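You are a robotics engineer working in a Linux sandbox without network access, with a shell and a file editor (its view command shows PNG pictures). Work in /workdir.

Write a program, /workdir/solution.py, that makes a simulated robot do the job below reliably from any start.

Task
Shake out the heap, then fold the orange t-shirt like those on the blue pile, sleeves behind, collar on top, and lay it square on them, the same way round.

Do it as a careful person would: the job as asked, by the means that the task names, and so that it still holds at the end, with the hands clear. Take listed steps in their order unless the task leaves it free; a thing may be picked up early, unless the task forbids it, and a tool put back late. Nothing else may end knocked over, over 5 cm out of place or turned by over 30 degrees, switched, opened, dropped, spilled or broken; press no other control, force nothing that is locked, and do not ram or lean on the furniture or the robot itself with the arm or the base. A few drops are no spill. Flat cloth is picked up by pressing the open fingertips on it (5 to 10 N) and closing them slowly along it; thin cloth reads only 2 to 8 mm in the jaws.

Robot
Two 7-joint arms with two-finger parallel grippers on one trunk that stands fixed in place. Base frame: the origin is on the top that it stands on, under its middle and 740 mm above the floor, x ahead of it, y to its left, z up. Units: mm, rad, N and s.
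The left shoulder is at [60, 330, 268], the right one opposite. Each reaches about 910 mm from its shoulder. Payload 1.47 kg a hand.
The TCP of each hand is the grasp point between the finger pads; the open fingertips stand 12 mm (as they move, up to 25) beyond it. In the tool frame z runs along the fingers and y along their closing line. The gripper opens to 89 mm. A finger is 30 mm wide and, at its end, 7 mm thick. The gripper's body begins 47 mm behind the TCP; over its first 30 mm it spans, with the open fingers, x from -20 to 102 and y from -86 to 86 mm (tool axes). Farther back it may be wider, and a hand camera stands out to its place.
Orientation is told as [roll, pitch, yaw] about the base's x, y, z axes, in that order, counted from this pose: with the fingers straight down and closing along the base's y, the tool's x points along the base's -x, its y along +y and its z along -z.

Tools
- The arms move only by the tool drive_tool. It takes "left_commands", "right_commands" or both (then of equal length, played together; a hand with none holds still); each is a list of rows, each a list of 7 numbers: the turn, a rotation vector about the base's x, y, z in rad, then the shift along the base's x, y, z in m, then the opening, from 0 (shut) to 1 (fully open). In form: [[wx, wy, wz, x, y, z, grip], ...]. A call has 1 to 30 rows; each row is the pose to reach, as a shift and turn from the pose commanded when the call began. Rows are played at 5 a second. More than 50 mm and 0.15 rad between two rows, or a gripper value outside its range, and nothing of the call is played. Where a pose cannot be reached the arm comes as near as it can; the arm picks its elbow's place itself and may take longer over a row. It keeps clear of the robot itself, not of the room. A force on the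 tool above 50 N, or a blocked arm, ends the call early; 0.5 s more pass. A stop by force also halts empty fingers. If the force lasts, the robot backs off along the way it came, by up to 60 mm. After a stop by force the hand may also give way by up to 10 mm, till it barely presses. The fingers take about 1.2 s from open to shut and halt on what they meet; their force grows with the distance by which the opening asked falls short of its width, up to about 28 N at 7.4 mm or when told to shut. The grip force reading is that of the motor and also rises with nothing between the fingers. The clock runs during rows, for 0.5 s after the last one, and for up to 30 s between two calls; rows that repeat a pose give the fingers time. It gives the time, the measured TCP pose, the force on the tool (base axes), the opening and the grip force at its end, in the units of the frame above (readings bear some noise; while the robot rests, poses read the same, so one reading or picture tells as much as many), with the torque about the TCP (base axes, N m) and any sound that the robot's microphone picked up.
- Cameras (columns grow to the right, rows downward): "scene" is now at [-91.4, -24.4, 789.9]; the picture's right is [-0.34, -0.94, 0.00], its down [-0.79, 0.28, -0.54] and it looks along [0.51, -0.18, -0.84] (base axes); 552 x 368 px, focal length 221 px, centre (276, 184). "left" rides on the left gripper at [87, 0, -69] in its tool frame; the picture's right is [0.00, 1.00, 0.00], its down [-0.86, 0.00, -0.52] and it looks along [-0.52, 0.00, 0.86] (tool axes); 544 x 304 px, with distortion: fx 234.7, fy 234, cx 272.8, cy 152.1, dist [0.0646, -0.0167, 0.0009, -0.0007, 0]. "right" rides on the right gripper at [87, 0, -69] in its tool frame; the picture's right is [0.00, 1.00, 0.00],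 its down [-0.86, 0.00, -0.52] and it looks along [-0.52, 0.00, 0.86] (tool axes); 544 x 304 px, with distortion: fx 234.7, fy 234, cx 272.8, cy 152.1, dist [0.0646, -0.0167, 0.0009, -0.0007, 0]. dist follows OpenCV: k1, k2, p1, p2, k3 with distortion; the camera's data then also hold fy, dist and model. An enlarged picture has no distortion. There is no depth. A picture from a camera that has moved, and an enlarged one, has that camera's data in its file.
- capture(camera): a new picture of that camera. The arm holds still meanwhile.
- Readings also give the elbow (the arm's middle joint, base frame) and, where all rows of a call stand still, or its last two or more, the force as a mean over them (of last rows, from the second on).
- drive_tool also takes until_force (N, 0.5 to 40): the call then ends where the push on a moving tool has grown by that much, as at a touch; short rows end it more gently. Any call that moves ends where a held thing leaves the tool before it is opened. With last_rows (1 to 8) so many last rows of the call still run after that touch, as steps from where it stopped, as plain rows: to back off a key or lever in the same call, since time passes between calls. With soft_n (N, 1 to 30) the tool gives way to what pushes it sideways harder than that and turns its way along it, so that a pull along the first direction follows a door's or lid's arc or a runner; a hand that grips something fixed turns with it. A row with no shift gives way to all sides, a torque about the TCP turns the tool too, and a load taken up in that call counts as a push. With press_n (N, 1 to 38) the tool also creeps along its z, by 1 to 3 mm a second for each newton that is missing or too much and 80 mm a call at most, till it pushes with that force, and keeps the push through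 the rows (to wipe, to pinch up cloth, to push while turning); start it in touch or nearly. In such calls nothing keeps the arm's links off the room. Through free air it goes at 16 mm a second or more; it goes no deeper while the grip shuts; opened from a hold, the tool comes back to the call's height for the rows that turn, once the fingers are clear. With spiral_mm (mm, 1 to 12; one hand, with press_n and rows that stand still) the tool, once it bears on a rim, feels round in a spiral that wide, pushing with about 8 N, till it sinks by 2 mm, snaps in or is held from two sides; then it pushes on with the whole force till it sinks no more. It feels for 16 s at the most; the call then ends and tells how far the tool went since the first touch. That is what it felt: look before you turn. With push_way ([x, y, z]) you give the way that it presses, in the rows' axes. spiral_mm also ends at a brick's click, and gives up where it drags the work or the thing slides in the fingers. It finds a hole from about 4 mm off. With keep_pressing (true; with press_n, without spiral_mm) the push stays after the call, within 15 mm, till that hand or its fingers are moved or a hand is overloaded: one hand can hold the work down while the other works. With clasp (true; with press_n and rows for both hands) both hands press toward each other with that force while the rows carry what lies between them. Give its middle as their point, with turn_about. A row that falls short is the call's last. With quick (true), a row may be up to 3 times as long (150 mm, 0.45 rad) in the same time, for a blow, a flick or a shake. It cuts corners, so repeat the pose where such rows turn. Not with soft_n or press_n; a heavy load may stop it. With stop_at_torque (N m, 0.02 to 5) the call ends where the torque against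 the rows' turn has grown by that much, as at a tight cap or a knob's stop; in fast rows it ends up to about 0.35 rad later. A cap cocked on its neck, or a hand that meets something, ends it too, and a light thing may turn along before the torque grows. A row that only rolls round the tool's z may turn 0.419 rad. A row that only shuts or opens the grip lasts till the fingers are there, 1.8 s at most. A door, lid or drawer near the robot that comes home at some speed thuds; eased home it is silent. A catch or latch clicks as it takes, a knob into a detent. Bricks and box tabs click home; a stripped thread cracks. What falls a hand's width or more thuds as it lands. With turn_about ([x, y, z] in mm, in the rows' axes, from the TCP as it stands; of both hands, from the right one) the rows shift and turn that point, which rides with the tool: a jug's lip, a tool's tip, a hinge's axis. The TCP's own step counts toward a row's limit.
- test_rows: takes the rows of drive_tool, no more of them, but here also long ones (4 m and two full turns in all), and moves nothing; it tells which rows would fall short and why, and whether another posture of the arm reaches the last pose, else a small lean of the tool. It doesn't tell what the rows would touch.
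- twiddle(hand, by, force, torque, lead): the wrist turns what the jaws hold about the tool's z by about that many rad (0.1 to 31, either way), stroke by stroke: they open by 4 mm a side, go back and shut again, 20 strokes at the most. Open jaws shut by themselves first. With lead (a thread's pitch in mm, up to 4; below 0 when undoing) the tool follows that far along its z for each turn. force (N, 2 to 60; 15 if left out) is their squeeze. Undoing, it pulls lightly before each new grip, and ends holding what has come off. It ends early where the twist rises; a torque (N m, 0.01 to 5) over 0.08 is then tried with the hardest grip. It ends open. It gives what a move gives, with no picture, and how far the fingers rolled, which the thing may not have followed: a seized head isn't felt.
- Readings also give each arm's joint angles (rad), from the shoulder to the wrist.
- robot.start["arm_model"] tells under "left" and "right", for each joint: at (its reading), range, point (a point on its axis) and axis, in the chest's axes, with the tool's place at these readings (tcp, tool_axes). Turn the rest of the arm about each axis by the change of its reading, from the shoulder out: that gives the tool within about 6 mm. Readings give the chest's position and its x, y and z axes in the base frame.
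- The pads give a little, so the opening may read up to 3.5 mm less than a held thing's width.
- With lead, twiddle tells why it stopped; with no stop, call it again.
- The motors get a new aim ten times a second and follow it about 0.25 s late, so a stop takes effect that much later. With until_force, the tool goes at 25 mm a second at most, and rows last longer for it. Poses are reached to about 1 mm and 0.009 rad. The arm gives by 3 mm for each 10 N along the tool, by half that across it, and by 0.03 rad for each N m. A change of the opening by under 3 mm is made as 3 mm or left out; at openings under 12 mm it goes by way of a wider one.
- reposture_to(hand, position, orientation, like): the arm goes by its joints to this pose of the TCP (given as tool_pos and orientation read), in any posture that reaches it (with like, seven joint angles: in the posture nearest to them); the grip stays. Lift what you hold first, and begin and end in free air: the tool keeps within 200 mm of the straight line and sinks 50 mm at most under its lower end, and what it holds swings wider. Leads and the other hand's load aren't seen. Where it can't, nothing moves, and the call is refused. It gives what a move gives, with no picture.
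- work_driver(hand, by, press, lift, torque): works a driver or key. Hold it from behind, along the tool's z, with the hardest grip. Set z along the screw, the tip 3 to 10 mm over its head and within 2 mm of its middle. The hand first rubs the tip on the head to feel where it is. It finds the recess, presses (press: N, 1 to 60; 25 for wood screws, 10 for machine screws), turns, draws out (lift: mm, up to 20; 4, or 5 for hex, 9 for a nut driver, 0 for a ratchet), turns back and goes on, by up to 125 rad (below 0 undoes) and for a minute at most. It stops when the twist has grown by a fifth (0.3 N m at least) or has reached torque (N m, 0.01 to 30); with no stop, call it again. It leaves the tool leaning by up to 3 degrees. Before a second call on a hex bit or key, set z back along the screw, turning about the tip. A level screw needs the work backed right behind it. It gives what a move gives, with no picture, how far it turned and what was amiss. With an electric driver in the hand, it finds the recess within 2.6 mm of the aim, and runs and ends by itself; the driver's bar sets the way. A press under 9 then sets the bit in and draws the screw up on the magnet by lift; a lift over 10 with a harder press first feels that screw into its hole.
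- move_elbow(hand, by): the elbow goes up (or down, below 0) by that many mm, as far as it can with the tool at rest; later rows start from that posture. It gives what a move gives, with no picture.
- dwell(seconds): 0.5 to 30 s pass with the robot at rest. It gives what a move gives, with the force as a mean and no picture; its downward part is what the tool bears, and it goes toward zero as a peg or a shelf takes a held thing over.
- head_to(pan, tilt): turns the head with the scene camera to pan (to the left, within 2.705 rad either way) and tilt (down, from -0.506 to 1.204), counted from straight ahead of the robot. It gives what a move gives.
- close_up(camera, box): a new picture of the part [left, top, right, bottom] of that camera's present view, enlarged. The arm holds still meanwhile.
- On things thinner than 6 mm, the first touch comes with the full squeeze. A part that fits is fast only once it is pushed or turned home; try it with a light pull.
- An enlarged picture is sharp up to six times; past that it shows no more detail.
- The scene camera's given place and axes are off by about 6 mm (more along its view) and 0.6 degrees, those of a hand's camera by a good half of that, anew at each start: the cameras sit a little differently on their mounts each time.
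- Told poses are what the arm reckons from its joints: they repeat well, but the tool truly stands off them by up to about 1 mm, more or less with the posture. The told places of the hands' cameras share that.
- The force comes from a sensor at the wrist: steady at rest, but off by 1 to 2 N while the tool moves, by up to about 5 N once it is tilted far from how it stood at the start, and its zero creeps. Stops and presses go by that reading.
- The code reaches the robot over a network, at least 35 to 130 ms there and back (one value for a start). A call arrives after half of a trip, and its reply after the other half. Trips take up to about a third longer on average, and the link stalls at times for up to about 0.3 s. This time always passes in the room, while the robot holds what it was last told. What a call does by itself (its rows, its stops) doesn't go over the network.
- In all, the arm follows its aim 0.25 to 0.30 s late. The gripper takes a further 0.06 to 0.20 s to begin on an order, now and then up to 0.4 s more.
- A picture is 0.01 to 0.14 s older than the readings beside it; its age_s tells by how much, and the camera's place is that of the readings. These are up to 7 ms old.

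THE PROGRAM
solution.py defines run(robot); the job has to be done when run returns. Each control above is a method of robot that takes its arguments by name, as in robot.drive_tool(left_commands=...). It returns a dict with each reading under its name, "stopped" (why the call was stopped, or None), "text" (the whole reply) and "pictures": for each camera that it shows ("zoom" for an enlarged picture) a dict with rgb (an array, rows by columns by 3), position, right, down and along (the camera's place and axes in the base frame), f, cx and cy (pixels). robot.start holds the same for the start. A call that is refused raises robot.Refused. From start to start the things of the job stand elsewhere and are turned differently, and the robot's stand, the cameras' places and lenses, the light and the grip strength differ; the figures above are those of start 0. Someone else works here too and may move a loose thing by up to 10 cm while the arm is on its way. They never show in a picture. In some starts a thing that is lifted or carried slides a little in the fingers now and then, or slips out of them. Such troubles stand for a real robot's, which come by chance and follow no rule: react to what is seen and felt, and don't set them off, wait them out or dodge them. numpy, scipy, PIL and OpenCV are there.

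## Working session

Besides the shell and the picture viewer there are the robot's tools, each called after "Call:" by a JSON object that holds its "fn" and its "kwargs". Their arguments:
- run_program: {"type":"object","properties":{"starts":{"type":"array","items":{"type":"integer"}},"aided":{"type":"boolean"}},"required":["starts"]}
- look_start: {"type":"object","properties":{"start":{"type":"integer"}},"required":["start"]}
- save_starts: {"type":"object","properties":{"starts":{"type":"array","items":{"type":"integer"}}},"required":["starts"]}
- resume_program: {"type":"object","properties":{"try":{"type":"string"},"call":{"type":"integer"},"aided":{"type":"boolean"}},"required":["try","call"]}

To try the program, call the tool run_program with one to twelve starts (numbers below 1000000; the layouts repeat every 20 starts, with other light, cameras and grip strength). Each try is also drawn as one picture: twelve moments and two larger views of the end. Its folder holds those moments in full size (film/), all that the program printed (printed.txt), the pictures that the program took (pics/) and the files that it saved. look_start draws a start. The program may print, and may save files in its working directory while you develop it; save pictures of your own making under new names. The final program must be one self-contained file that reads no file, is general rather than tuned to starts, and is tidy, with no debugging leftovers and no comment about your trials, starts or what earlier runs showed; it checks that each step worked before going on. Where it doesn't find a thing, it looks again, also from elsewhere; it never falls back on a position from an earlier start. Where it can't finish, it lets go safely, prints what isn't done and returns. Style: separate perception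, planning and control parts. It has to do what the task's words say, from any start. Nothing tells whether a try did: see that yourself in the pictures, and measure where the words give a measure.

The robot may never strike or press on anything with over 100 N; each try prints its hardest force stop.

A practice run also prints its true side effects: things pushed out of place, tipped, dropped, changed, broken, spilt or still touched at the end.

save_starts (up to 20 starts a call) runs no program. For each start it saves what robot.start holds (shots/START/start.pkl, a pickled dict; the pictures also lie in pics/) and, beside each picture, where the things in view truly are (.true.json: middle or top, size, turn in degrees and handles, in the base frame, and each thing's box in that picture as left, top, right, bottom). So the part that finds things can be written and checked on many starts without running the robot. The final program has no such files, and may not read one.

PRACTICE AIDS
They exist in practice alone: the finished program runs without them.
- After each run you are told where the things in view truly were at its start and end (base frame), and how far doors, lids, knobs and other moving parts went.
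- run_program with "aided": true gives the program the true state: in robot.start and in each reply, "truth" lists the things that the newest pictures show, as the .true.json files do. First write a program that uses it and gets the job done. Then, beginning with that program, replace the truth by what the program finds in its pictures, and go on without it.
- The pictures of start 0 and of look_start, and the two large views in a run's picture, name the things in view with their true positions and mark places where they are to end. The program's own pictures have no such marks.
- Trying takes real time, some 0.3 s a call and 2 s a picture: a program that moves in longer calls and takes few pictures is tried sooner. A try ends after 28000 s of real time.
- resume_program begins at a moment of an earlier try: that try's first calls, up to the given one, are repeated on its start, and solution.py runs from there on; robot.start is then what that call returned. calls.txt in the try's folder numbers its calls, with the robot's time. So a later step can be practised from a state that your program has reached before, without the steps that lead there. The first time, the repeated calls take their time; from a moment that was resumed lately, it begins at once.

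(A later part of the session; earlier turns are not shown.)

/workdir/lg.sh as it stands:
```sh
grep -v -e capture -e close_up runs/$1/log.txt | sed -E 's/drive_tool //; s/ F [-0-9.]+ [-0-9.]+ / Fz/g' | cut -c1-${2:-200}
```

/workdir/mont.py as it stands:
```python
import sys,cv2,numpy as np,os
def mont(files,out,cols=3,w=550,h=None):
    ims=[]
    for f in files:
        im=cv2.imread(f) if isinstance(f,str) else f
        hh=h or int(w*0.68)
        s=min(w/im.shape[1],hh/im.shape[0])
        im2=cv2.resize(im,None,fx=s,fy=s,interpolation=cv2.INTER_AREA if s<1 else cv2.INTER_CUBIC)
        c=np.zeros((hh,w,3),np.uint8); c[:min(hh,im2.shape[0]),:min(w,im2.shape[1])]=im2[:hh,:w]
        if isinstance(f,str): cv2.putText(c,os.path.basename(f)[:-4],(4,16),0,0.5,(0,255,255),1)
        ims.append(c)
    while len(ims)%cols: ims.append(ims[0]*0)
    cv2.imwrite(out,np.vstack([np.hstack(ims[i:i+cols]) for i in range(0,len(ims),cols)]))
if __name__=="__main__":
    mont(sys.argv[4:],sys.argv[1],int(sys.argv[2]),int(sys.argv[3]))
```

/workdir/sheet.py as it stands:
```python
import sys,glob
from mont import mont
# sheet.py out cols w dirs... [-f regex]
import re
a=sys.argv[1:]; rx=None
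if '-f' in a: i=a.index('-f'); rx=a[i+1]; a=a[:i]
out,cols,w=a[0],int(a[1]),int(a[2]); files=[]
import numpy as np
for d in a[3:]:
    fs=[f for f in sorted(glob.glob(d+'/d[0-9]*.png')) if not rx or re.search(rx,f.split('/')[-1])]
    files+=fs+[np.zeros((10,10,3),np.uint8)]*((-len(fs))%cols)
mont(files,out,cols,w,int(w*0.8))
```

Call:
{"fn": "run_program", "kwargs": {"starts": [1,32,53,65,87,108], "aided": true}}

```text
start 1: the program ran to its end; ended at 198 s after 138 calls; force stops 0; side effects: none; picture: runs/014_start1/film.png
truly, at the start (base frame, mm): orange t-shirt middle [392.0, -119.0, 32.0], its own corners (two of the hem, then the upper outer ends) [[471.0, -115.0, 1.0], [399.0, -124.0, 1.0], [343.0, -21.0, 1.0], [447.0, -196.0, 1.0]], the middle of its top edge [308.0, -97.0, 5.0], 20% lying open; folded blue t-shirt middle [354.0, 228.0, 31.0], turned 77.0 degrees
truly, at the end (base frame, mm): orange t-shirt middle [357.0, 227.0, 56.0], its own corners (two of the hem, then the upper outer ends) [[274.0, 242.0, 58.0], [280.0, 271.0, 50.0], [360.0, 273.0, 58.0], [299.0, 164.0, 51.0]], the middle of its top edge [268.0, 252.0, 53.0], 25% lying open; folded blue t-shirt middle [354.0, 228.0, 31.0], turned 77.0 degrees; folded blue t-shirt middle [344.0, 229.0, 10.0], turned 74.0 degrees; yellow dish towel middle [180.0, 691.0, 29.0], its own corners [[67.0, 745.0, 6.0], [165.0, 699.0, 1.0], [259.0, 643.0, 1.0], [150.0, 630.0, 1.0]], 16% lying open
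[]

start 32: the program ran to its end; ended at 237 s after 154 calls; force stops 0; side effects: none; picture: runs/014_start32/film.png
truly, at the start (base frame, mm): orange t-shirt middle [392.0, -119.0, 32.0], its own corners (two of the hem, then the upper outer ends) [[471.0, -115.0, 1.0], [399.0, -124.0, 1.0], [343.0, -21.0, 1.0], [447.0, -196.0, 1.0]], the middle of its top edge [308.0, -97.0, 5.0], 20% lying open; folded blue t-shirt middle [401.0, 180.0, 31.0], turned 61.0 degrees; folded blue t-shirt middle [392.0, 177.0, 10.0], turned 58.0 degrees
truly, at the end (base frame, mm): orange t-shirt middle [398.0, 180.0, 56.0], its own corners (two of the hem, then the upper outer ends) [[327.0, 200.0, 45.0], [352.0, 250.0, 47.0], [404.0, 208.0, 51.0], [350.0, 116.0, 49.0]], the middle of its top edge [303.0, 247.0, 38.0], 27% lying open; yellow dish towel middle [180.0, 691.0, 29.0], its own corners [[67.0, 745.0, 6.0], [165.0, 699.0, 1.0], [259.0, 643.0, 1.0], [150.0, 630.0, 1.0]], 16% lying open; folded blue t-shirt middle [401.0, 180.0, 31.0], turned 61.0 degrees; folded blue t-shirt middle [392.0, 177.0, 10.0], turned 58.0 degrees
[]

start 53: the program ran to its end; ended at 233 s after 154 calls; force stops 0; side effects: none; picture: runs/014_start53/film.png
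truly, at the start (base frame, mm): orange t-shirt middle [392.0, -119.0, 32.0], its own corners (two of the hem, then the upper outer ends) [[471.0, -115.0, 1.0], [399.0, -124.0, 1.0], [343.0, -21.0, 1.0], [447.0, -196.0, 1.0]], the middle of its top edge [308.0, -97.0, 5.0], 20% lying open; folded blue t-shirt middle [346.0, 220.0, 31.0], turned 112.0 degrees; folded blue t-shirt middle [338.0, 212.0, 10.0], turned 110.0 degrees
truly, at the end (base frame, mm): orange t-shirt middle [314.0, -127.0, 9.0], its own corners (two of the hem, then the upper outer ends) [[552.0, -257.0, 4.0], [453.0, 38.0, 2.0], [175.0, 63.0, 1.0], [250.0, -289.0, 13.0]], the middle of its top edge [195.0, -132.0, 1.0], 76% lying open; folded blue t-shirt middle [346.0, 220.0, 31.0], turned 112.0 degrees; folded blue t-shirt middle [338.0, 212.0, 10.0], turned 110.0 degrees
a hand fell short by 81 mm
a hand fell short by 82 mm
a hand fell short by 82 mm
Not done: the shirt is not folded on the pile (a hand fell short by 82 mm).

start 65: the program ran to its end; ended at 240 s after 148 calls; force stops 0; side effects: none; picture: runs/014_start65/film.png
truly, at the start (base frame, mm): orange t-shirt middle [398.0, -101.0, 32.0], its own corners (two of the hem, then the upper outer ends) [[319.0, -105.0, 1.0], [391.0, -96.0, 1.0], [447.0, -199.0, 1.0], [343.0, -24.0, 1.0]], the middle of its top edge [482.0, -123.0, 5.0], 20% lying open
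truly, at the end (base frame, mm): orange t-shirt middle [358.0, 364.0, 56.0], its own corners (two of the hem, then the upper outer ends) [[280.0, 374.0, 43.0], [270.0, 414.0, 43.0], [350.0, 433.0, 51.0], [368.0, 299.0, 53.0]], the middle of its top edge [246.0, 380.0, 51.0], 25% lying open; folded blue t-shirt middle [361.0, 370.0, 31.0], turned 75.0 degrees; folded blue t-shirt middle [351.0, 370.0, 10.0], turned 73.0 degrees; yellow dish towel middle [181.0, 691.0, 29.0], its own corners [[67.0, 745.0, 6.0], [165.0, 699.0, 1.0], [259.0, 643.0, 1.0], [150.0, 630.0, 1.0]], 16% lying open
[]

start 87: the program ran to its end; ended at 318 s after 188 calls; force stops 0; side effects: none; picture: runs/014_start87/film.png
truly, at the start (base frame, mm): orange t-shirt middle [398.0, -101.0, 32.0], its own corners (two of the hem, then the upper outer ends) [[319.0, -105.0, 1.0], [391.0, -96.0, 1.0], [447.0, -199.0, 1.0], [343.0, -24.0, 1.0]], the middle of its top edge [482.0, -123.0, 5.0], 20% lying open; folded blue t-shirt middle [417.0, 223.0, 31.0], turned 79.0 degrees; folded blue t-shirt middle [407.0, 225.0, 10.0], turned 76.0 degrees
truly, at the end (base frame, mm): orange t-shirt middle [356.0, -146.0, 7.0], its own corners (two of the hem, then the upper outer ends) [[154.0, -300.0, 2.0], [156.0, 8.0, 1.0], [452.0, 33.0, 1.0], [439.0, -303.0, 3.0]], the middle of its top edge [546.0, -158.0, 3.0], 84% lying open; folded blue t-shirt middle [405.0, 221.0, 10.0], turned 80.0 degrees; folded blue t-shirt middle [411.0, 244.0, 31.0], turned 83.0 degrees
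a hand holds no cloth
a hand holds no cloth
a hand holds no cloth
a hand holds no cloth
Not done: the shirt is not folded on the pile (a hand holds no cloth).

start 108: the program ran to its end; ended at 225 s after 131 calls; force stops 0; side effects: none; picture: runs/014_start108/film.png
truly, at the start (base frame, mm): orange t-shirt middle [392.0, -119.0, 32.0], its own corners (two of the hem, then the upper outer ends) [[471.0, -115.0, 1.0], [399.0, -124.0, 1.0], [343.0, -21.0, 1.0], [447.0, -196.0, 1.0]], the middle of its top edge [308.0, -97.0, 5.0], 20% lying open
truly, at the end (base frame, mm): orange t-shirt middle [354.0, 377.0, 57.0], its own corners (two of the hem, then the upper outer ends) [[261.0, 366.0, 43.0], [282.0, 406.0, 43.0], [339.0, 414.0, 56.0], [365.0, 320.0, 61.0]], the middle of its top edge [262.0, 392.0, 51.0], 24% lying open; folded blue t-shirt middle [355.0, 379.0, 31.0], turned 88.0 degrees; folded blue t-shirt middle [345.0, 378.0, 10.0], turned 85.0 degrees; yellow dish towel middle [180.0, 691.0, 29.0], its own corners [[67.0, 745.0, 6.0], [165.0, 699.0, 1.0], [259.0, 643.0, 1.0], [150.0, 630.0, 1.0]], 16% lying open
[]
```

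```bash
cd /workdir && python3 sheet.py tmp/s.png 4 470 runs/014_start1 runs/014_start32 runs/014_start65 runs/014_start108 -f 'detail|result|h_end|h_down' && for s in 1 32 65 108; do echo == $s; grep -E "INPILE|FAULTS|AIM|  pile|beside|READY|wall" runs/014_start$s/log.txt | uniq | cut -c1-230; done
```

```text
== 1
wall 21:19:25 {'bias': 0.4, 'inset': 10, 'low': 20, 'sweep': 25, 'taut': 4, 'brush': 0, 'short': 0.45, 'end': 135, 'shoulder': 152, 'redo': 0, 'steps': 11}
  pile [356. 227.] 78 185 224 38
  beside 0.0
  READY 0.932 248 342 -8 -0.15
  beside 52.0
  READY 0.945 412 154 3 6.23
  beside 564.0
  beside 576.0
  beside 380.0
  pile [356. 225.] 77 184 221 42
  beside 0.0
  INPILE own [[-88, 0, 61], [-82, 36, 56], [6, 35, 231], [22, -101, 228]] box [[60, 100], [-74, 94], [-83, -65], [60, -96]] neck [68, 3, 323] top 336.0 pile seen [2, -2, 0]
  AIM -34 -6
  beside 0.0
  INPILE own [[-84, -1, 59], [-78, 32, 65], [9, 40, 228], [29, -101, 230]] box [[66, 100], [-67, 87], [-75, -66], [66, -97]] neck [75, 3, 323] top 337.0 pile seen [2, -2, 0]
  AIM -31 -10
  beside 0.0
  INPILE own [[-74, -2, 63], [-74, 34, 66], [10, 46, 226], [31, -102, 232]] box [[69, 100], [-67, 76], [-70, -73], [69, -97]] neck [78, 3, 322] top 338.0 pile seen [2, -2, 0]
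  INPILE own [[-81, -4, 58], [-81, 25, 50], [-4, 45, 58], [-39, -74, 51]] box [[102, 65], [-98, 93], [-101, -83], [100, -76]] neck [-89, 4, 53] top 83.0 pile seen [2, -2, 0]
  FAULTS beyond [[-10.0, 1.0], [-1.0, -7.0]] size [-11.  -6.] fill 0.9 turn -0.05
wall 21:36:54
== 32
wall 21:19:25 {'bias': 0.4, 'inset': 10, 'low': 20, 'sweep': 25, 'taut': 4, 'brush': 20, 'short': 0.3, 'end': 135, 'shoulder': 152, 'redo': 0, 'steps': 11}
  pile [402. 178.] 60 183 220 39
  beside 0.0
  READY 0.857 248 308 57 0.0
  beside 0.0
  READY 0.894 398 160 8 6.24
  beside 0.0
  READY 0.95 405 150 -3 0.06
  beside 0.0
  pile [401. 179.] 61 181 218 43
  beside 0.0
  INPILE own [[-67, 1, 60], [-68, 41, 53], [23, 52, 231], [36, -95, 213]] box [[57, 93], [-67, 97], [-79, -58], [57, -85]] neck [67, 12, 338] top 358.0 pile seen [0, 0, 0]
  AIM -44 -5
  beside 0.0
  INPILE own [[-84, -13, 59], [-71, 44, 50], [21, 57, 228], [45, -102, 215]] box [[55, 93], [-66, 99], [-82, -71], [45, -102]] neck [64, 13, 337] top 359.0 pile seen [0, 0, 0]
  AIM -44 -9
  beside 0.0
  INPILE own [[-71, -13, 60], [-70, 36, 50], [18, 51, 226], [41, -105, 219]] box [[54, 93], [-63, 90], [-80, -73], [41, -105]] neck [65, 13, 337] top 361.0 pile seen [0, 0, 0]
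  INPILE own [[-74, -18, 45], [-76, 37, 47], [-10, 25, 51], [-13, -80, 49]] box [[67, 88], [-109, 88], [-123, -75], [91, -95]] neck [-118, 11, 38] top 85.0 pile seen [0, 0, 0]
  FAULTS beyond [[-14.0, -1.0], [14.0, 1.0]] size [ 0. -1.] fill 0.85 turn -0.04
wall 21:39:14
== 65
wall 21:19:24 {'bias': 0.4, 'inset': 10, 'low': 26, 'sweep': 25, 'taut': 4, 'brush': 20, 'short': 0.3, 'end': 135, 'shoulder': 152, 'redo': 0, 'steps': 11}
  pile [361. 369.] 76 180 216 36
  beside 0.0
  READY 0.836 242 312 28 -0.1
  beside 0.0
  READY 0.93 412 167 -5 0.0
  beside 0.0
  READY 0.904 414 419 115 4.69
  beside 0.0
  READY 0.928 410 177 1 0.0
  beside 0.0
  pile [361. 367.] 75 181 214 37
  beside 0.0
  INPILE own [[-66, -15, 43], [-82, 14, 49], [7, 91, 210], [23, -75, 182]] box [[58, 80], [-89, 64], [-91, -76], [68, -84]] neck [71, -22, 326] top 335.0 pile seen [1, -2, 0]
  INPILE own [[-79, -17, 43], [-99, 18, 43], [-26, 58, 51], [25, -66, 53]] box [[99, 70], [-108, 71], [-105, -87], [86, -95]] neck [-113, -20, 51] top 81.0 pile seen [1, -2, 0]
  FAULTS beyond [[-15.0, -13.0], [12.0, -3.0]] size [ -3. -16.] fill 0.91 turn -0.04
wall 21:42:02
== 108
wall 21:19:25 {'bias': 0.4, 'inset': 10, 'low': 14, 'sweep': 25, 'taut': 4, 'brush': 20, 'short': 0.3, 'end': 135, 'shoulder': 152, 'redo': 0, 'steps': 11}
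  pile [355. 379.] 90 180 220 37
  beside 0.0
  READY 0.918 249 332 -4 -0.15
  beside 0.0
  READY 0.94 400 162 -2 -0.03
  beside 332.0
  READY 0.964 417 161 -2 0.06
  beside 32.0
  beside 156.0
  pile [357. 377.] 88 183 219 34
  beside 0.0
  INPILE own [[-80, -8, 58], [-67, 20, 44], [5, 80, 210], [26, -67, 207]] box [[56, 88], [-85, 75], [-98, -58], [60, -92]] neck [68, 8, 324] top 340.0 pile seen [1, -2, 0]
  INPILE own [[-93, -16, 43], [-73, 24, 43], [-17, 34, 56], [12, -58, 61]] box [[93, -93], [91, 84], [-104, 82], [-95, -83]] neck [-93, 9, 51] top 81.0 pile seen [1, -2, 0]
  FAULTS beyond [[-18.0, -4.0], [6.0, -2.0]] size [-12.  -6.] fill 0.88 turn 0.04
wall 21:39:27
```

View /workdir/tmp/s.png

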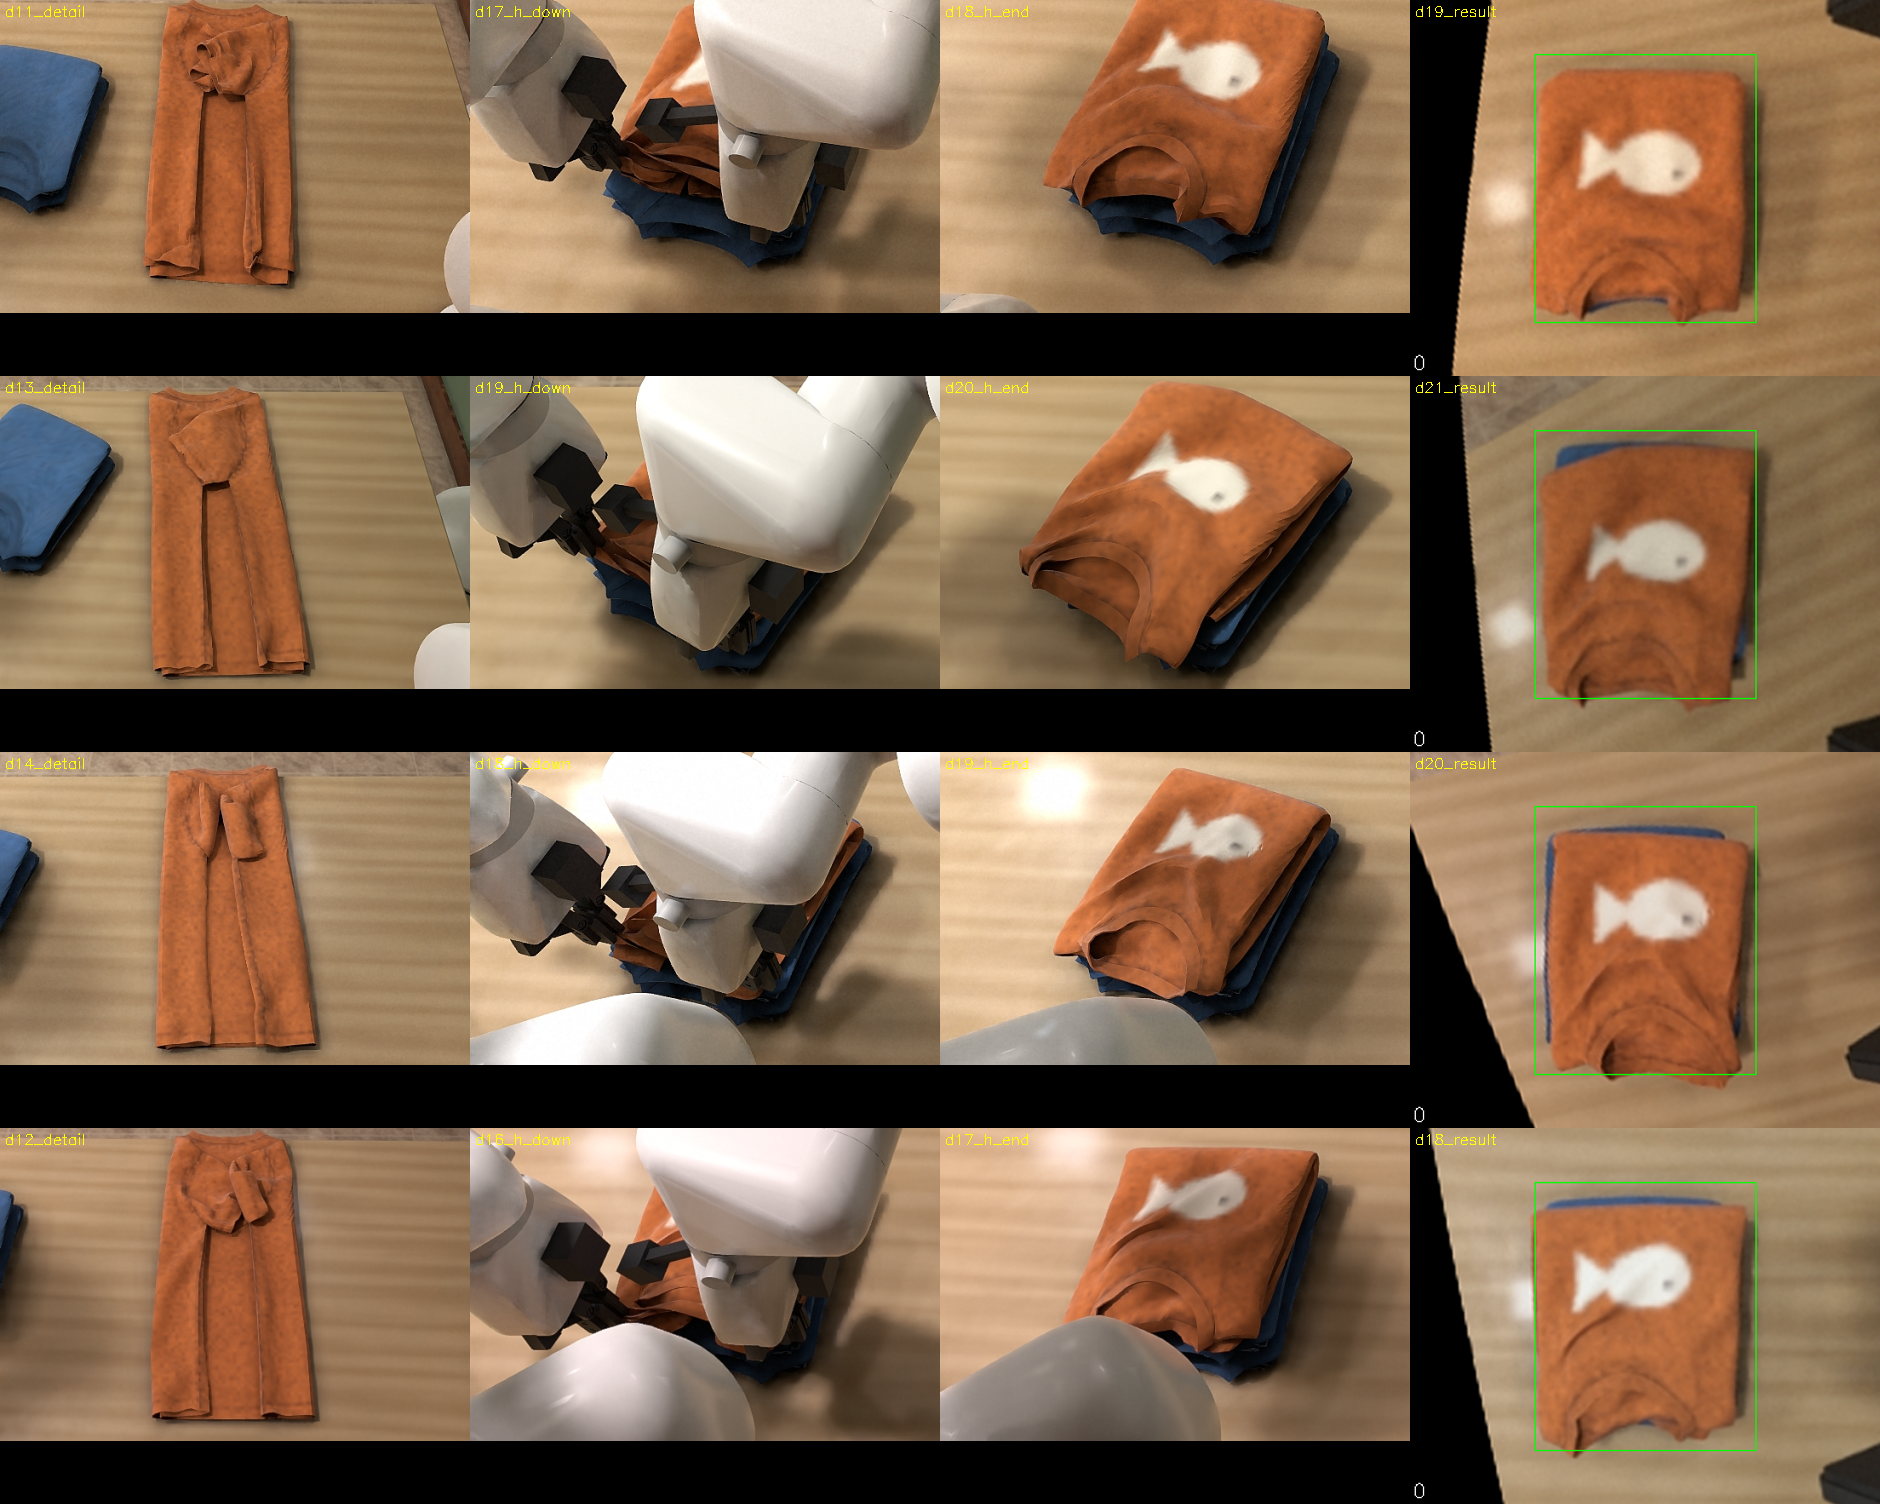

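```bash
cd /workdir && python3 sheet.py tmp/s.png 6 320 runs/014_start53 runs/014_start87 && sh lg.sh 014_start53 170 | grep -v -e PILE -e edges -e beside | sed -n '18,200p' | grep -E "SHOW|TROUBLE|READY|short|stop" 
```

```text
[29] t=39.8 real=43 stopped in row 4 (right hand): the force on the tool changed by as much as was asked; the commanded pose now l |l 379 123 479 Fz-0.3 w3.9 q 0.0 -0.3 0
  SHOW 3 spread 0.912 0.949 [ 318. -129.   -7.    0.  400.] [ 322. -129.   -7.   10.   49.] print 0.0
  READY 0.912 254 318 -19 -0.12
  SHOW 4 hem  print 0.0
  SHOW 5 spread 0.944 0.959 [ 151. -113.    0.    0.  400.] [ 148. -112.    2.   93.  175.] print 0.0
  READY 0.944 412 151 -3 0.0
  SHOW 6 side 69 43 print 0.0
  SHOW 7 left folded 0.973 [144. -97.   0.  89.  94.] print 0.0
  SHOW 8 left folded 0.981 [142. -42.  -1.  90.  99.] print 0.0
  SHOW 9 side 43 106 print 0.0
  TROUBLE a hand fell short by 81 mm
  SHOW 10 left folded 0.980 [142. -40.  -1.  91.  97.] print 0.0
  SHOW 11 side 45 107 print 0.0
  TROUBLE a hand fell short by 82 mm
  SHOW 12 left folded 0.980 [142. -40.  -1.  91.  97.] print 0.0
  SHOW 13 side 45 106 print 0.0
  TROUBLE a hand fell short by 82 mm
  SHOW 14 spread 0.776 0.980 [139. -55.   0.   0. 400.] [142. -40.  -1.  91.  97.] print 0.0
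  READY 0.776 420 139 55 0.0
  SHOW 15 tips  print 0.0
[112] t=159.4 real=12 stopped in row 1 (right hand): the force on the tool changed by as much as was asked; the commanded pose now l |l 377 145 478 Fz-0.2 w5.3 q -0.1 -0.
  SHOW 16 spread 0.798 0.837 [ 465. -264.   58.    0.  400.] [225.   3. -10. 170.  49.] print 0.0
  READY 0.798 72 465 -154 1.02
  SHOW 17 tips  print 0.0
[132] t=195.1 real=19 stopped in row 2 (left hand): the force on the tool changed by as much as was asked; the commanded pose now li |l 376 45 477 Fz-0.2 w3.9 q -0.6 -0.4
  SHOW 18 spread 0.790 0.853 [ 217. -109.   -2.    0.  400.] [ 218. -112.   -2.    4.  109.] print 2464.0
  READY 0.79 332 217 1 6.24
  SHOW 19 hem  print 2464.0
```

View /workdir/tmp/s.png

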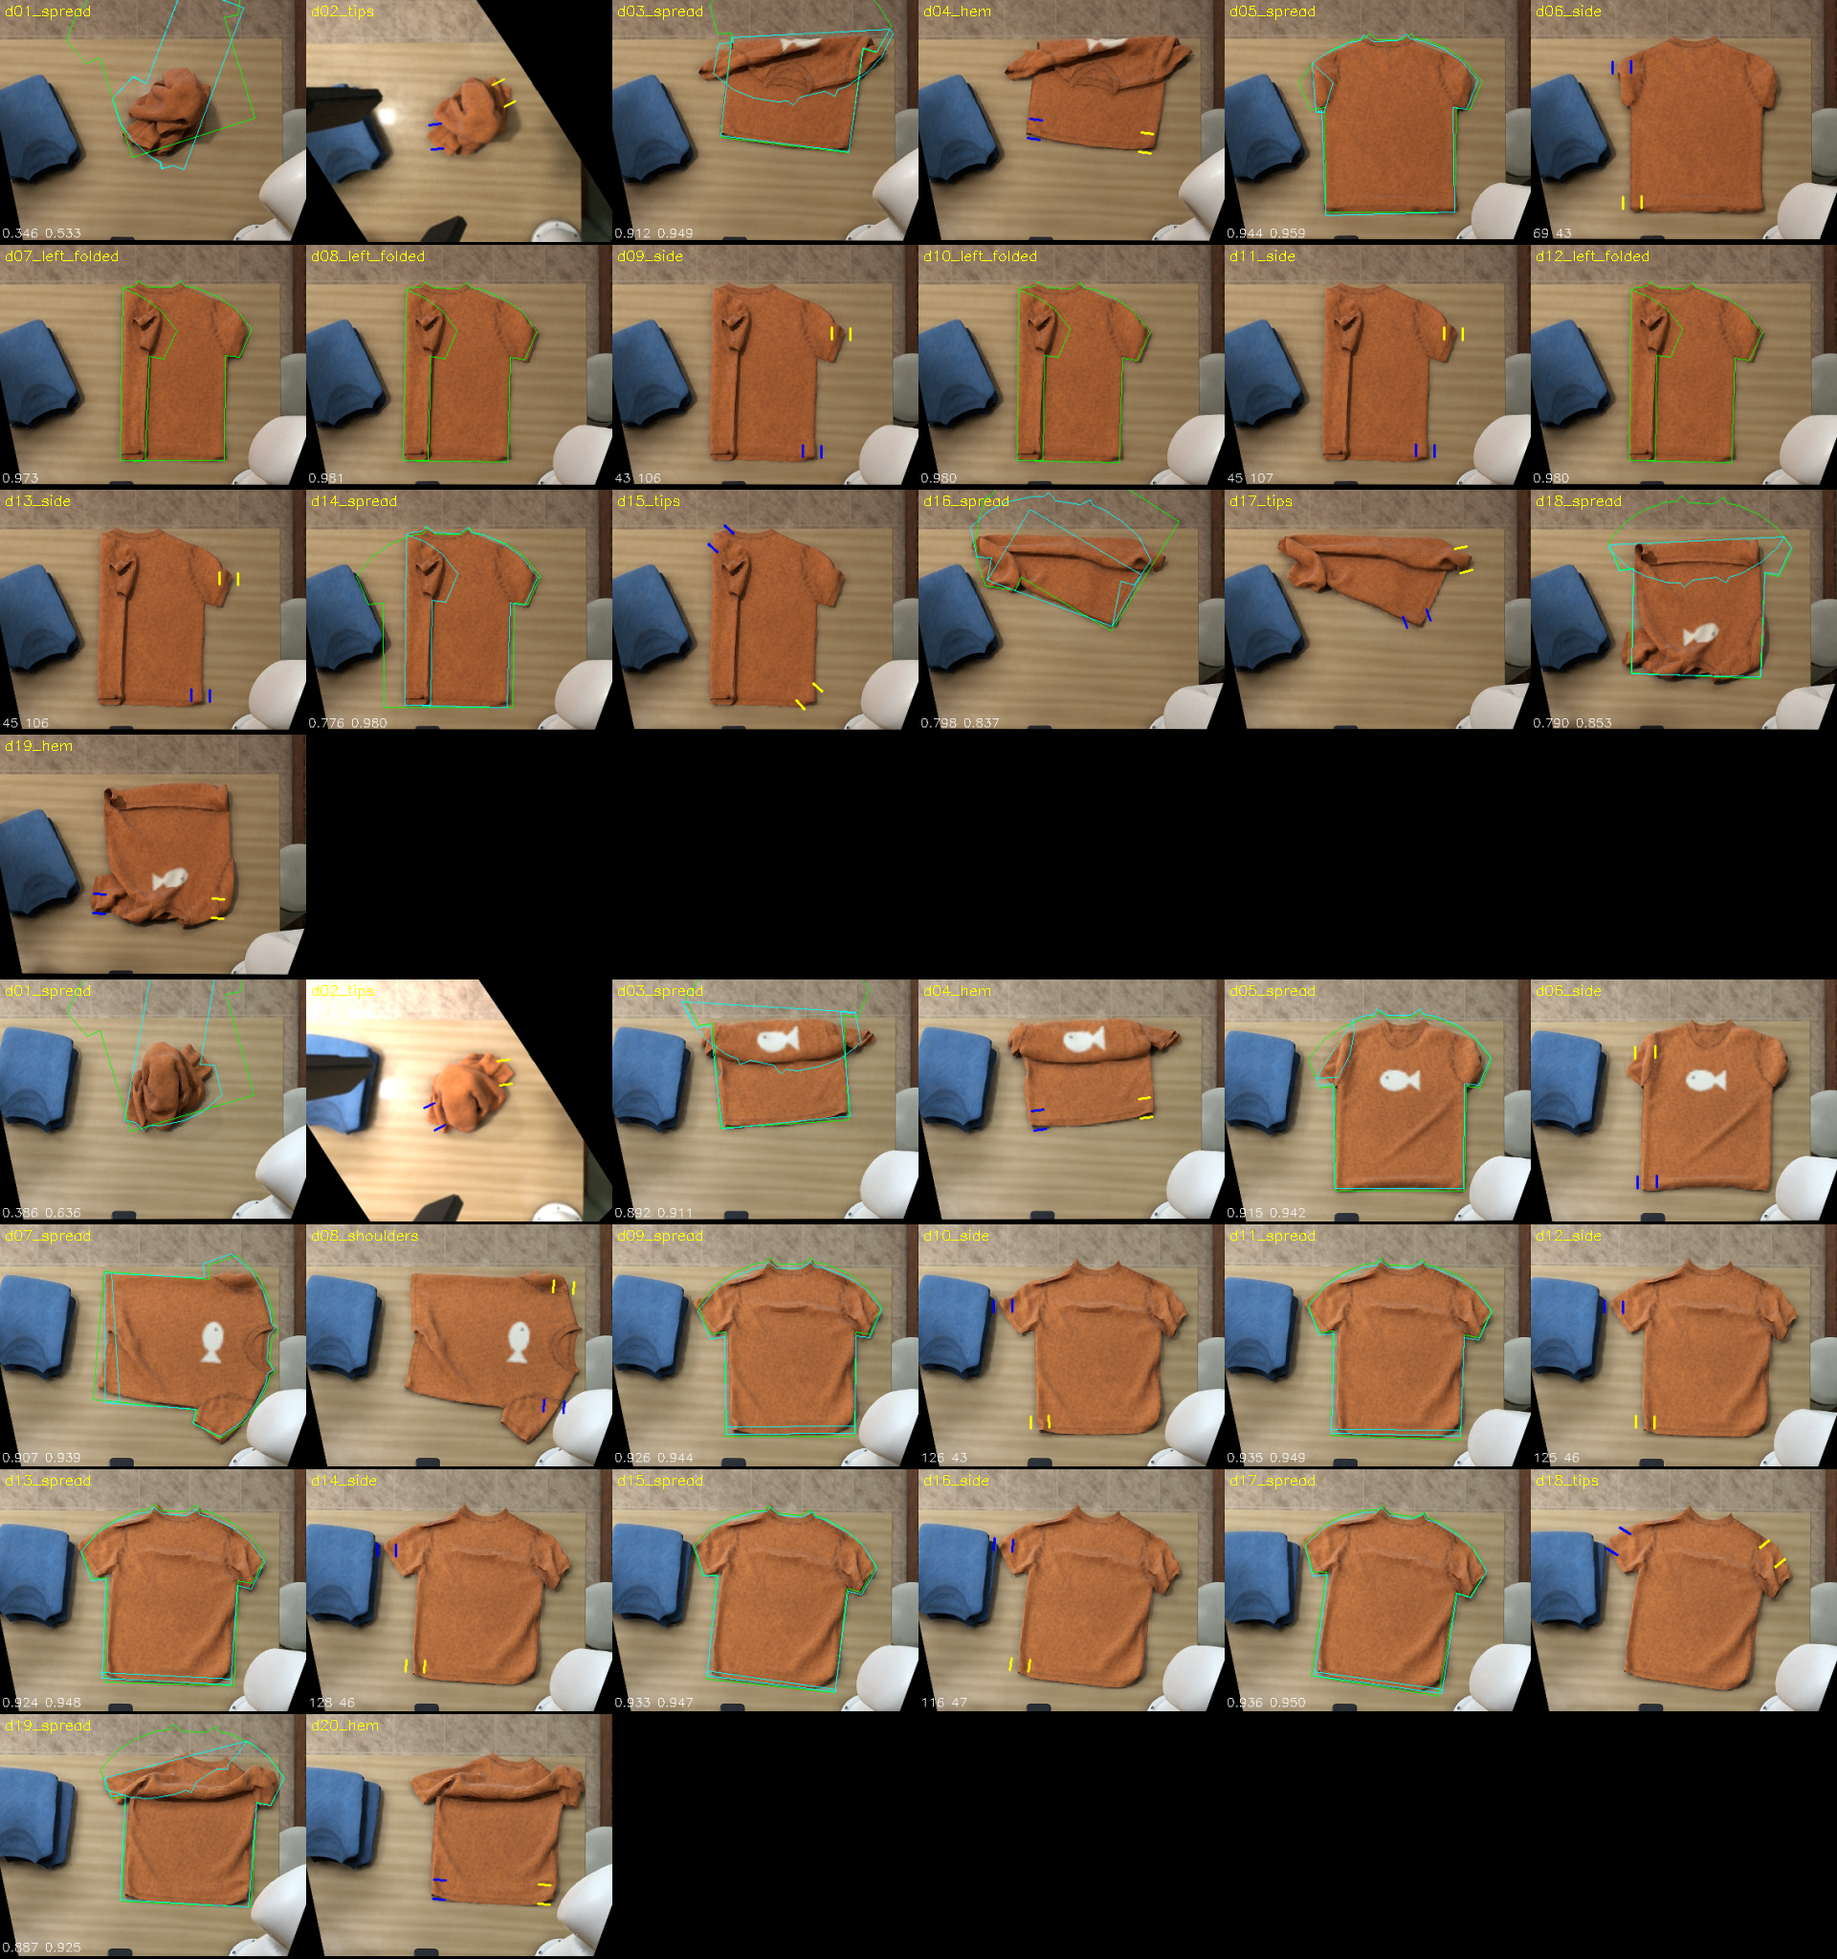

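```bash
cd /workdir && sh lg.sh 014_start53 190 | grep -v -e PILE -e edges -e beside -e TRUTH | awk '/SHOW 8 /,/SHOW 10/'; grep -A3 "SHOW 9" runs/014_start53/log.txt | cut -c1-400; echo; sh lg.sh 014_start87 190 | grep -v -e PILE -e edges -e beside -e TRUTH| awk '/SHOW 7 /,/SHOW 11/'; echo; sh lg.sh 014_start32 190 | grep -v -e PILE -e edges -e beside -e TRUTH| awk '/SHOW 8 /,/SHOW 12/'; cat runs/014_start53/calls.txt | sed -n 72,82p | cut -c1-300
```

```text
  SHOW 8 left folded 0.981 [142. -42.  -1.  90.  99.] print 0.0
  SHOW 9 side 43 106 print 0.0
[79] t=117.0 real=4  |l 168 -191 210 Fz0.0 w40.5 q -0.7 -0.8 1.7 1.8 0.8 1.4 0.8 |r 458 -268 209 Fz0.3 w40.0 q -0.2 -0.2 0.3 2.3 0.1 1.0 0.1
  TROUBLE a hand fell short by 81 mm
[80] t=118.0 real=1  |l 168 -192 211 Fz0.0 w45.3 q -0.7 -0.8 1.7 1.8 0.8 1.4 0.8 |r 458 -268 209 Fz0.0 w44.9 q -0.2 -0.2 0.3 2.3 0.1 1.0 0.1
[81] t=120.1 real=2  |l 380 480 300 Fz0.2 w45.3 q -0.7 -0.4 0.2 2.2 0.1 1.3 -0.6 |r 379 -480 300 Fz0.0 w44.9 q -0.4 -0.4 -0.0 2.2 -0.0 1.3 -0.4
[82] t=121.3 real=2  |l 380 480 300 Fz-0.1 w45.3 q -0.7 -0.4 0.2 2.2 0.1 1.3 -0.5 |r 381 -481 300 Fz0.2 w44.9 q -0.4 -0.4 -0.0 2.2 -0.0 1.3 -0.4
[85] t=122.6 real=1  |l 380 481 300 Fz0.0 w45.3 q -0.7 -0.4 0.2 2.2 0.1 1.3 -0.5 |r 380 -480 300 Fz0.1 w44.9 q -0.4 -0.4 -0.0 2.2 -0.0 1.3 -0.4
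  SHOW 10 left folded 0.980 [142. -40.  -1.  91.  97.] print 0.0
  SHOW 9 side 43 106 print 0.0
  TRUTH side [[152, -201, 2], [159, 6, 19], [474, 7, 30], [449, -262, 11]] neck [570.0, -45.0, 2.0] open 0.77 top 32.0 {}
  PILE [346.0, 220.0, 31.0] 112.0
[79] drive_tool t=117.0 real=4  |l 168 -191 210 F 0.4 -0.3 0.0 w40.5 q -0.7 -0.8 1.7 1.8 0.8 1.4 0.8 |r 458 -268 209 F -0.2 0.2 0.3 w40.0 q -0.2 -0.2 0.3 2.3 0.1 1.0 0.1

  SHOW 7 spread 0.907 0.939 [403.  54. -95.   0. 400.] [399.  62. -94. 184. 200.] print 3448.0
  READY 0.907 397 403 194 4.63
  SHOW 8 shoulders  print 3448.0
[74] t=117.0 real=4  |l 226 -317 131 Fz0.2 w43.7 q 1.0 0.9 0.5 1.2 -0.4 1.2 1.5 |r 523 -340 130 Fz-0.4 w43.7 q -0.1 0.1 0.1 2.2 -0.0 0.8 0.1
  shift left [-2. -0.] 0.002
  shift right [-10.  -0.] 0.028
[77] t=118.5 real=4  |l 224 -316 30 Fz0.0 w43.7 q 1.0 1.0 0.5 1.2 -0.5 1.0 1.5 |r 513 -340 29 Fz0.1 w43.7 q -0.1 0.3 0.1 2.3 -0.1 0.5 0.1
[78] t=126.5 real=55  |l 225 -318 27 Fz7.1 w3.7 q 1.0 1.0 0.5 1.2 -0.5 1.0 1.5 |r 515 -340 27 Fz7.2 w3.7 q -0.1 0.3 0.1 2.3 -0.1 0.5 0.1
[79] t=130.5 real=27  |l 379 39 477 Fz-0.1 w3.7 q 0.3 -0.0 0.5 1.4 0.0 1.8 -0.8 |r 378 -238 479 Fz-0.6 w3.7 q -0.2 -0.4 0.3 1.7 0.1 1.8 1.7
[80] t=131.8 real=6  |l 379 56 476 Fz-0.3 w3.7 q 0.2 -0.1 0.4 1.4 0.0 1.8 -0.9 |r 378 -255 478 Fz-0.9 w3.7 q -0.2 -0.4 0.3 1.7 0.1 1.8 1.7
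[81] t=132.6 real=4  |l 379 53 476 Fz-0.1 w3.7 q 0.2 -0.1 0.4 1.4 0.0 1.8 -0.9 |r 378 -252 478 Fz-0.7 w3.7 q -0.2 -0.4 0.3 1.7 0.1 1.8 1.7
[82] t=134.7 real=13  |l 380 54 475 Fz-0.1 w3.7 q 0.3 -0.1 0.4 1.4 0.0 1.8 -0.9 |r 378 -253 478 Fz-0.8 w3.7 q -0.2 -0.4 0.3 1.7 0.1 1.8 1.7
[83] t=138.3 real=20  |l 153 13 421 Fz-0.4 w3.7 q 0.4 -0.6 0.6 1.9 0.3 1.7 -0.6 |r 165 -287 419 Fz-0.5 w3.7 q -0.1 -0.7 0.3 2.0 0.0 2.4 1.6
[84] t=141.5 real=22  |l 522 13 29 Fz1.0 w3.7 q 0.2 0.6 0.4 1.9 -0.4 0.7 -0.7 |r 523 -292 31 Fz1.4 w3.7 q -0.2 0.3 0.3 2.3 -0.2 0.6 1.8
[85] t=143.7 real=10  |l 545 13 128 Fz0.1 w44.3 q 0.2 0.5 0.5 1.7 -0.3 1.0 -0.8 |r 544 -292 131 Fz-0.8 w43.7 q -0.2 0.2 0.3 2.1 -0.1 0.8 1.7
[86] t=145.7 real=4  |l 378 482 297 Fz0.2 w44.3 q -0.4 -0.4 -0.0 2.3 -0.0 1.3 -1.6 |r 378 -480 298 Fz-0.5 w43.7 q -0.5 -0.4 0.0 2.3 0.0 1.3 1.1
[89] t=146.9 real=2  |l 381 479 299 Fz0.1 w44.3 q -0.4 -0.4 -0.0 2.3 -0.0 1.3 -1.6 |r 380 -481 300 Fz-0.5 w43.7 q -0.5 -0.4 0.0 2.2 0.0 1.3 1.1
  SHOW 9 spread 0.926 0.944 [ 151. -142.    0.    0.  400.] [ 141. -144.    0.  180.  208.] print 0.0
  READY 0.926 402 151 -2 0.0
  SHOW 10 side 126 43 print 0.0
[91] t=149.6 real=3  |l 476 89 131 Fz0.1 w40.3 q -0.2 0.2 0.8 2.1 -0.2 0.9 0.7 |r 187 -2 130 Fz-0.3 w40.9 q 0.3 -0.4 0.9 2.6 0.4 0.8 0.9
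  shift left [4. 4.] 0.023
  shift right [-4.  4.] 0.021
[94] t=151.1 real=4  |l 481 92 36 Fz12.9 w41.5 q -0.1 0.5 0.7 2.2 -0.5 0.7 0.9 |r 184 1 30 Fz-0.5 w40.9 q 0.2 0.1 1.0 2.7 -0.2 0.4 1.3
[95] t=159.3 real=60  |l 480 94 27 Fz6.2 w0.3 q -0.1 0.5 0.6 2.2 -0.5 0.6 0.9 |r 185 2 27 Fz7.2 w3.1 q 0.2 0.1 1.0 2.7 -0.3 0.4 1.4
  TROUBLE a hand holds no cloth
[96] t=161.9 real=14  |l 480 93 169 Fz0.0 w45.0 q -0.3 0.1 0.8 2.1 -0.1 0.9 0.6 |r 183 2 171 Fz-0.7 w45.3 q 0.4 -0.5 0.8 2.5 0.4 1.0 0.9
[97] t=163.8 real=3  |l 379 480 300 Fz0.2 w45.0 q -0.6 -0.4 0.2 2.2 0.1 1.3 -0.5 |r 379 -481 300 Fz-0.1 w45.3 q -0.1 -0.4 -0.3 2.2 -0.1 1.3 -0.4
[98] t=165.0 real=1  |l 381 480 300 Fz0.1 w45.0 q -0.6 -0.4 0.2 2.2 0.1 1.3 -0.5 |r 380 -480 300 Fz-0.5 w45.3 q -0.1 -0.4 -0.3 2.2 -0.1 1.3 -0.4
[101] t=166.3 real=1  |l 381 480 300 Fz0.0 w45.0 q -0.6 -0.4 0.2 2.2 0.1 1.3 -0.5 |r 380 -480 300 Fz-0.4 w45.3 q -0.1 -0.4 -0.3 2.2 -0.1 1.3 -0.4
  SHOW 11 spread 0.935 0.949 [ 149. -126.   -2.    0.  400.] [ 143. -126.   -2.  181.  212.] print 0.0

  SHOW 8 side 87 40 print 0.0
[74] t=125.0 real=2  |l 465 -6 130 Fz-0.2 w40.3 q 0.1 0.4 0.7 1.9 -0.3 0.9 0.9 |r 169 -70 131 Fz0.2 w39.9 q 0.2 -0.8 0.9 2.8 0.7 1.1 0.5
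  shift left [-6. -2.] 0.026
  shift right [ 2. -2.] 0.016
[77] t=127.0 real=4  |l 459 -8 30 Fz0.8 w40.3 q 0.2 0.5 0.5 2.0 -0.4 0.7 1.1 |r 171 -72 29 Fz0.0 w39.9 q 0.1 -0.3 1.2 2.9 0.7 0.5 0.6
[78] t=131.7 real=36  |l 460 -10 29 Fz7.9 w3.6 q 0.2 0.6 0.5 2.0 -0.4 0.7 1.1 |r 171 -72 27 Fz6.5 w2.6 q 0.1 -0.3 1.3 2.9 0.7 0.5 0.6
[79] t=134.4 real=24  |l 468 -178 58 Fz-0.1 w3.6 q 0.6 0.9 0.5 1.3 -0.4 1.1 1.2 |r 176 -148 44 Fz-0.2 w2.3 q 0.4 -0.5 0.7 3.0 0.6 0.7 0.6
[80] t=137.0 real=15  |l 470 -220 168 Fz0.0 w35.6 q 0.7 0.9 0.5 1.0 -0.4 1.3 1.1 |r 183 -187 153 Fz-0.2 w35.6 q 0.3 -0.7 0.5 2.8 0.3 1.4 0.5
[81] t=139.6 real=3  |l 378 482 297 Fz-0.2 w35.6 q -0.3 -0.4 -0.1 2.3 -0.1 1.3 -0.3 |r 379 -480 300 Fz-0.1 w35.6 q -0.2 -0.4 -0.2 2.2 -0.1 1.3 -0.4
[84] t=141.2 real=1  |l 380 480 300 Fz-0.2 w35.6 q -0.3 -0.4 -0.1 2.2 -0.0 1.3 -0.3 |r 380 -480 301 Fz0.0 w35.6 q -0.2 -0.4 -0.2 2.2 -0.1 1.3 -0.4
  SHOW 9 left folded 0.945 [ 145. -210.    2.   89.   87.] print 0.0
[86] t=143.9 real=3  |l 473 -132 130 Fz-0.3 w29.7 q 0.5 0.7 0.5 1.5 -0.3 1.1 -0.5 |r 204 -139 130 Fz-0.3 w30.4 q 0.6 -0.7 0.3 2.9 0.2 1.0 -0.9
[87] t=145.3 real=5  |l 473 -133 30 Fz1.9 w29.7 q 0.5 0.8 0.4 1.5 -0.4 0.9 -0.5 |r 203 -140 30 Fz1.7 w30.4 q 0.6 -0.3 0.4 3.1 0.3 0.4 -0.9
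[88] t=147.9 real=20  |l 474 -4 30 Fz3.7 w29.7 q 0.3 0.5 0.4 2.0 -0.4 0.7 -0.6 |r 203 -10 30 Fz3.5 w30.4 q 0.6 0.1 0.6 2.7 -0.1 0.4 -0.4
[89] t=149.2 real=8  |l 473 -1 127 Fz-0.3 w29.7 q 0.2 0.4 0.5 1.9 -0.2 0.9 -0.7 |r 202 -10 129 Fz-0.1 w30.4 q 0.6 -0.3 0.5 2.6 0.2 0.8 -0.6
[90] t=151.2 real=4  |l 379 482 298 Fz-0.2 w29.7 q -0.3 -0.4 -0.1 2.2 -0.0 1.3 -1.6 |r 379 -480 300 Fz-0.3 w30.4 q 0.0 -0.5 -0.4 2.2 -0.2 1.3 -1.4
[93] t=152.6 real=1  |l 380 480 300 Fz0.0 w29.7 q -0.3 -0.4 -0.1 2.2 -0.0 1.3 -1.6 |r 380 -479 300 Fz0.0 w30.4 q 0.0 -0.5 -0.4 2.2 -0.2 1.3 -1.4
  SHOW 10 left folded 0.972 [146. -79.   1.  89.  91.] print 0.0
  SHOW 11 side 46 127 print 0.0
[95] t=156.4 real=4  |l 174 -239 130 Fz-0.2 w39.6 q 0.8 0.6 0.7 1.7 -0.4 1.0 1.7 |r 484 -311 130 Fz-0.2 w40.3 q 0.0 -0.0 0.0 2.4 -0.0 0.8 0.0
  shift left [ 4. -0.] 0.008
  shift right [-2.  4.] 0.018
[98] t=158.1 real=3  |l 178 -238 30 Fz-0.2 w39.6 q 0.9 0.7 0.6 1.7 -0.5 0.8 1.7 |r 482 -308 30 Fz-0.1 w40.3 q 0.0 0.2 0.0 2.4 -0.0 0.5 0.0
[99] t=161.5 real=29  |l 178 -240 27 Fz6.5 w2.6 q 0.9 0.7 0.6 1.7 -0.5 0.8 1.7 |r 483 -307 27 Fz7.0 w2.6 q 0.0 0.2 0.0 2.4 -0.0 0.5 0.0
[100] t=163.8 real=20  |l 175 -149 44 Fz-0.1 w2.6 q 0.7 0.5 0.6 2.1 -0.4 0.7 1.6 |r 475 -60 68 Fz-0.7 w2.6 q 0.4 0.3 0.2 2.1 -0.1 0.7 0.6
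[101] t=166.2 real=12  |l 174 -105 154 Fz-0.6 w35.6 q 0.5 0.0 0.8 2.2 -0.0 0.9 1.4 |r 474 -17 178 Fz-0.4 w36.0 q 0.4 0.2 0.3 1.9 -0.1 1.0 0.7
[102] t=168.6 real=3  |l 380 482 297 Fz0.0 w35.6 q -0.0 -0.5 -0.3 2.3 -0.2 1.3 -0.3 |r 378 -481 298 Fz-0.2 w36.0 q -0.0 -0.5 -0.3 2.2 -0.1 1.3 -0.3
[105] t=170.1 real=1  |l 380 480 300 Fz-0.3 w35.6 q -0.0 -0.5 -0.3 2.2 -0.2 1.3 -0.3 |r 380 -480 300 Fz-0.1 w36.0 q -0.0 -0.5 -0.3 2.2 -0.1 1.3 -0.3
  SHOW 12 strip 441 189 93 print 0.0
72 110.0 s drive_tool
73 111.2 s drive_tool
74 113.2 s drive_tool
75 113.2 s capture
76 113.3 s capture
77 114.5 s drive_tool
78 114.5 s close_up
79 117.0 s drive_tool
80 118.0 s drive_tool
81 120.1 s drive_tool
82 121.3 s drive_tool
```

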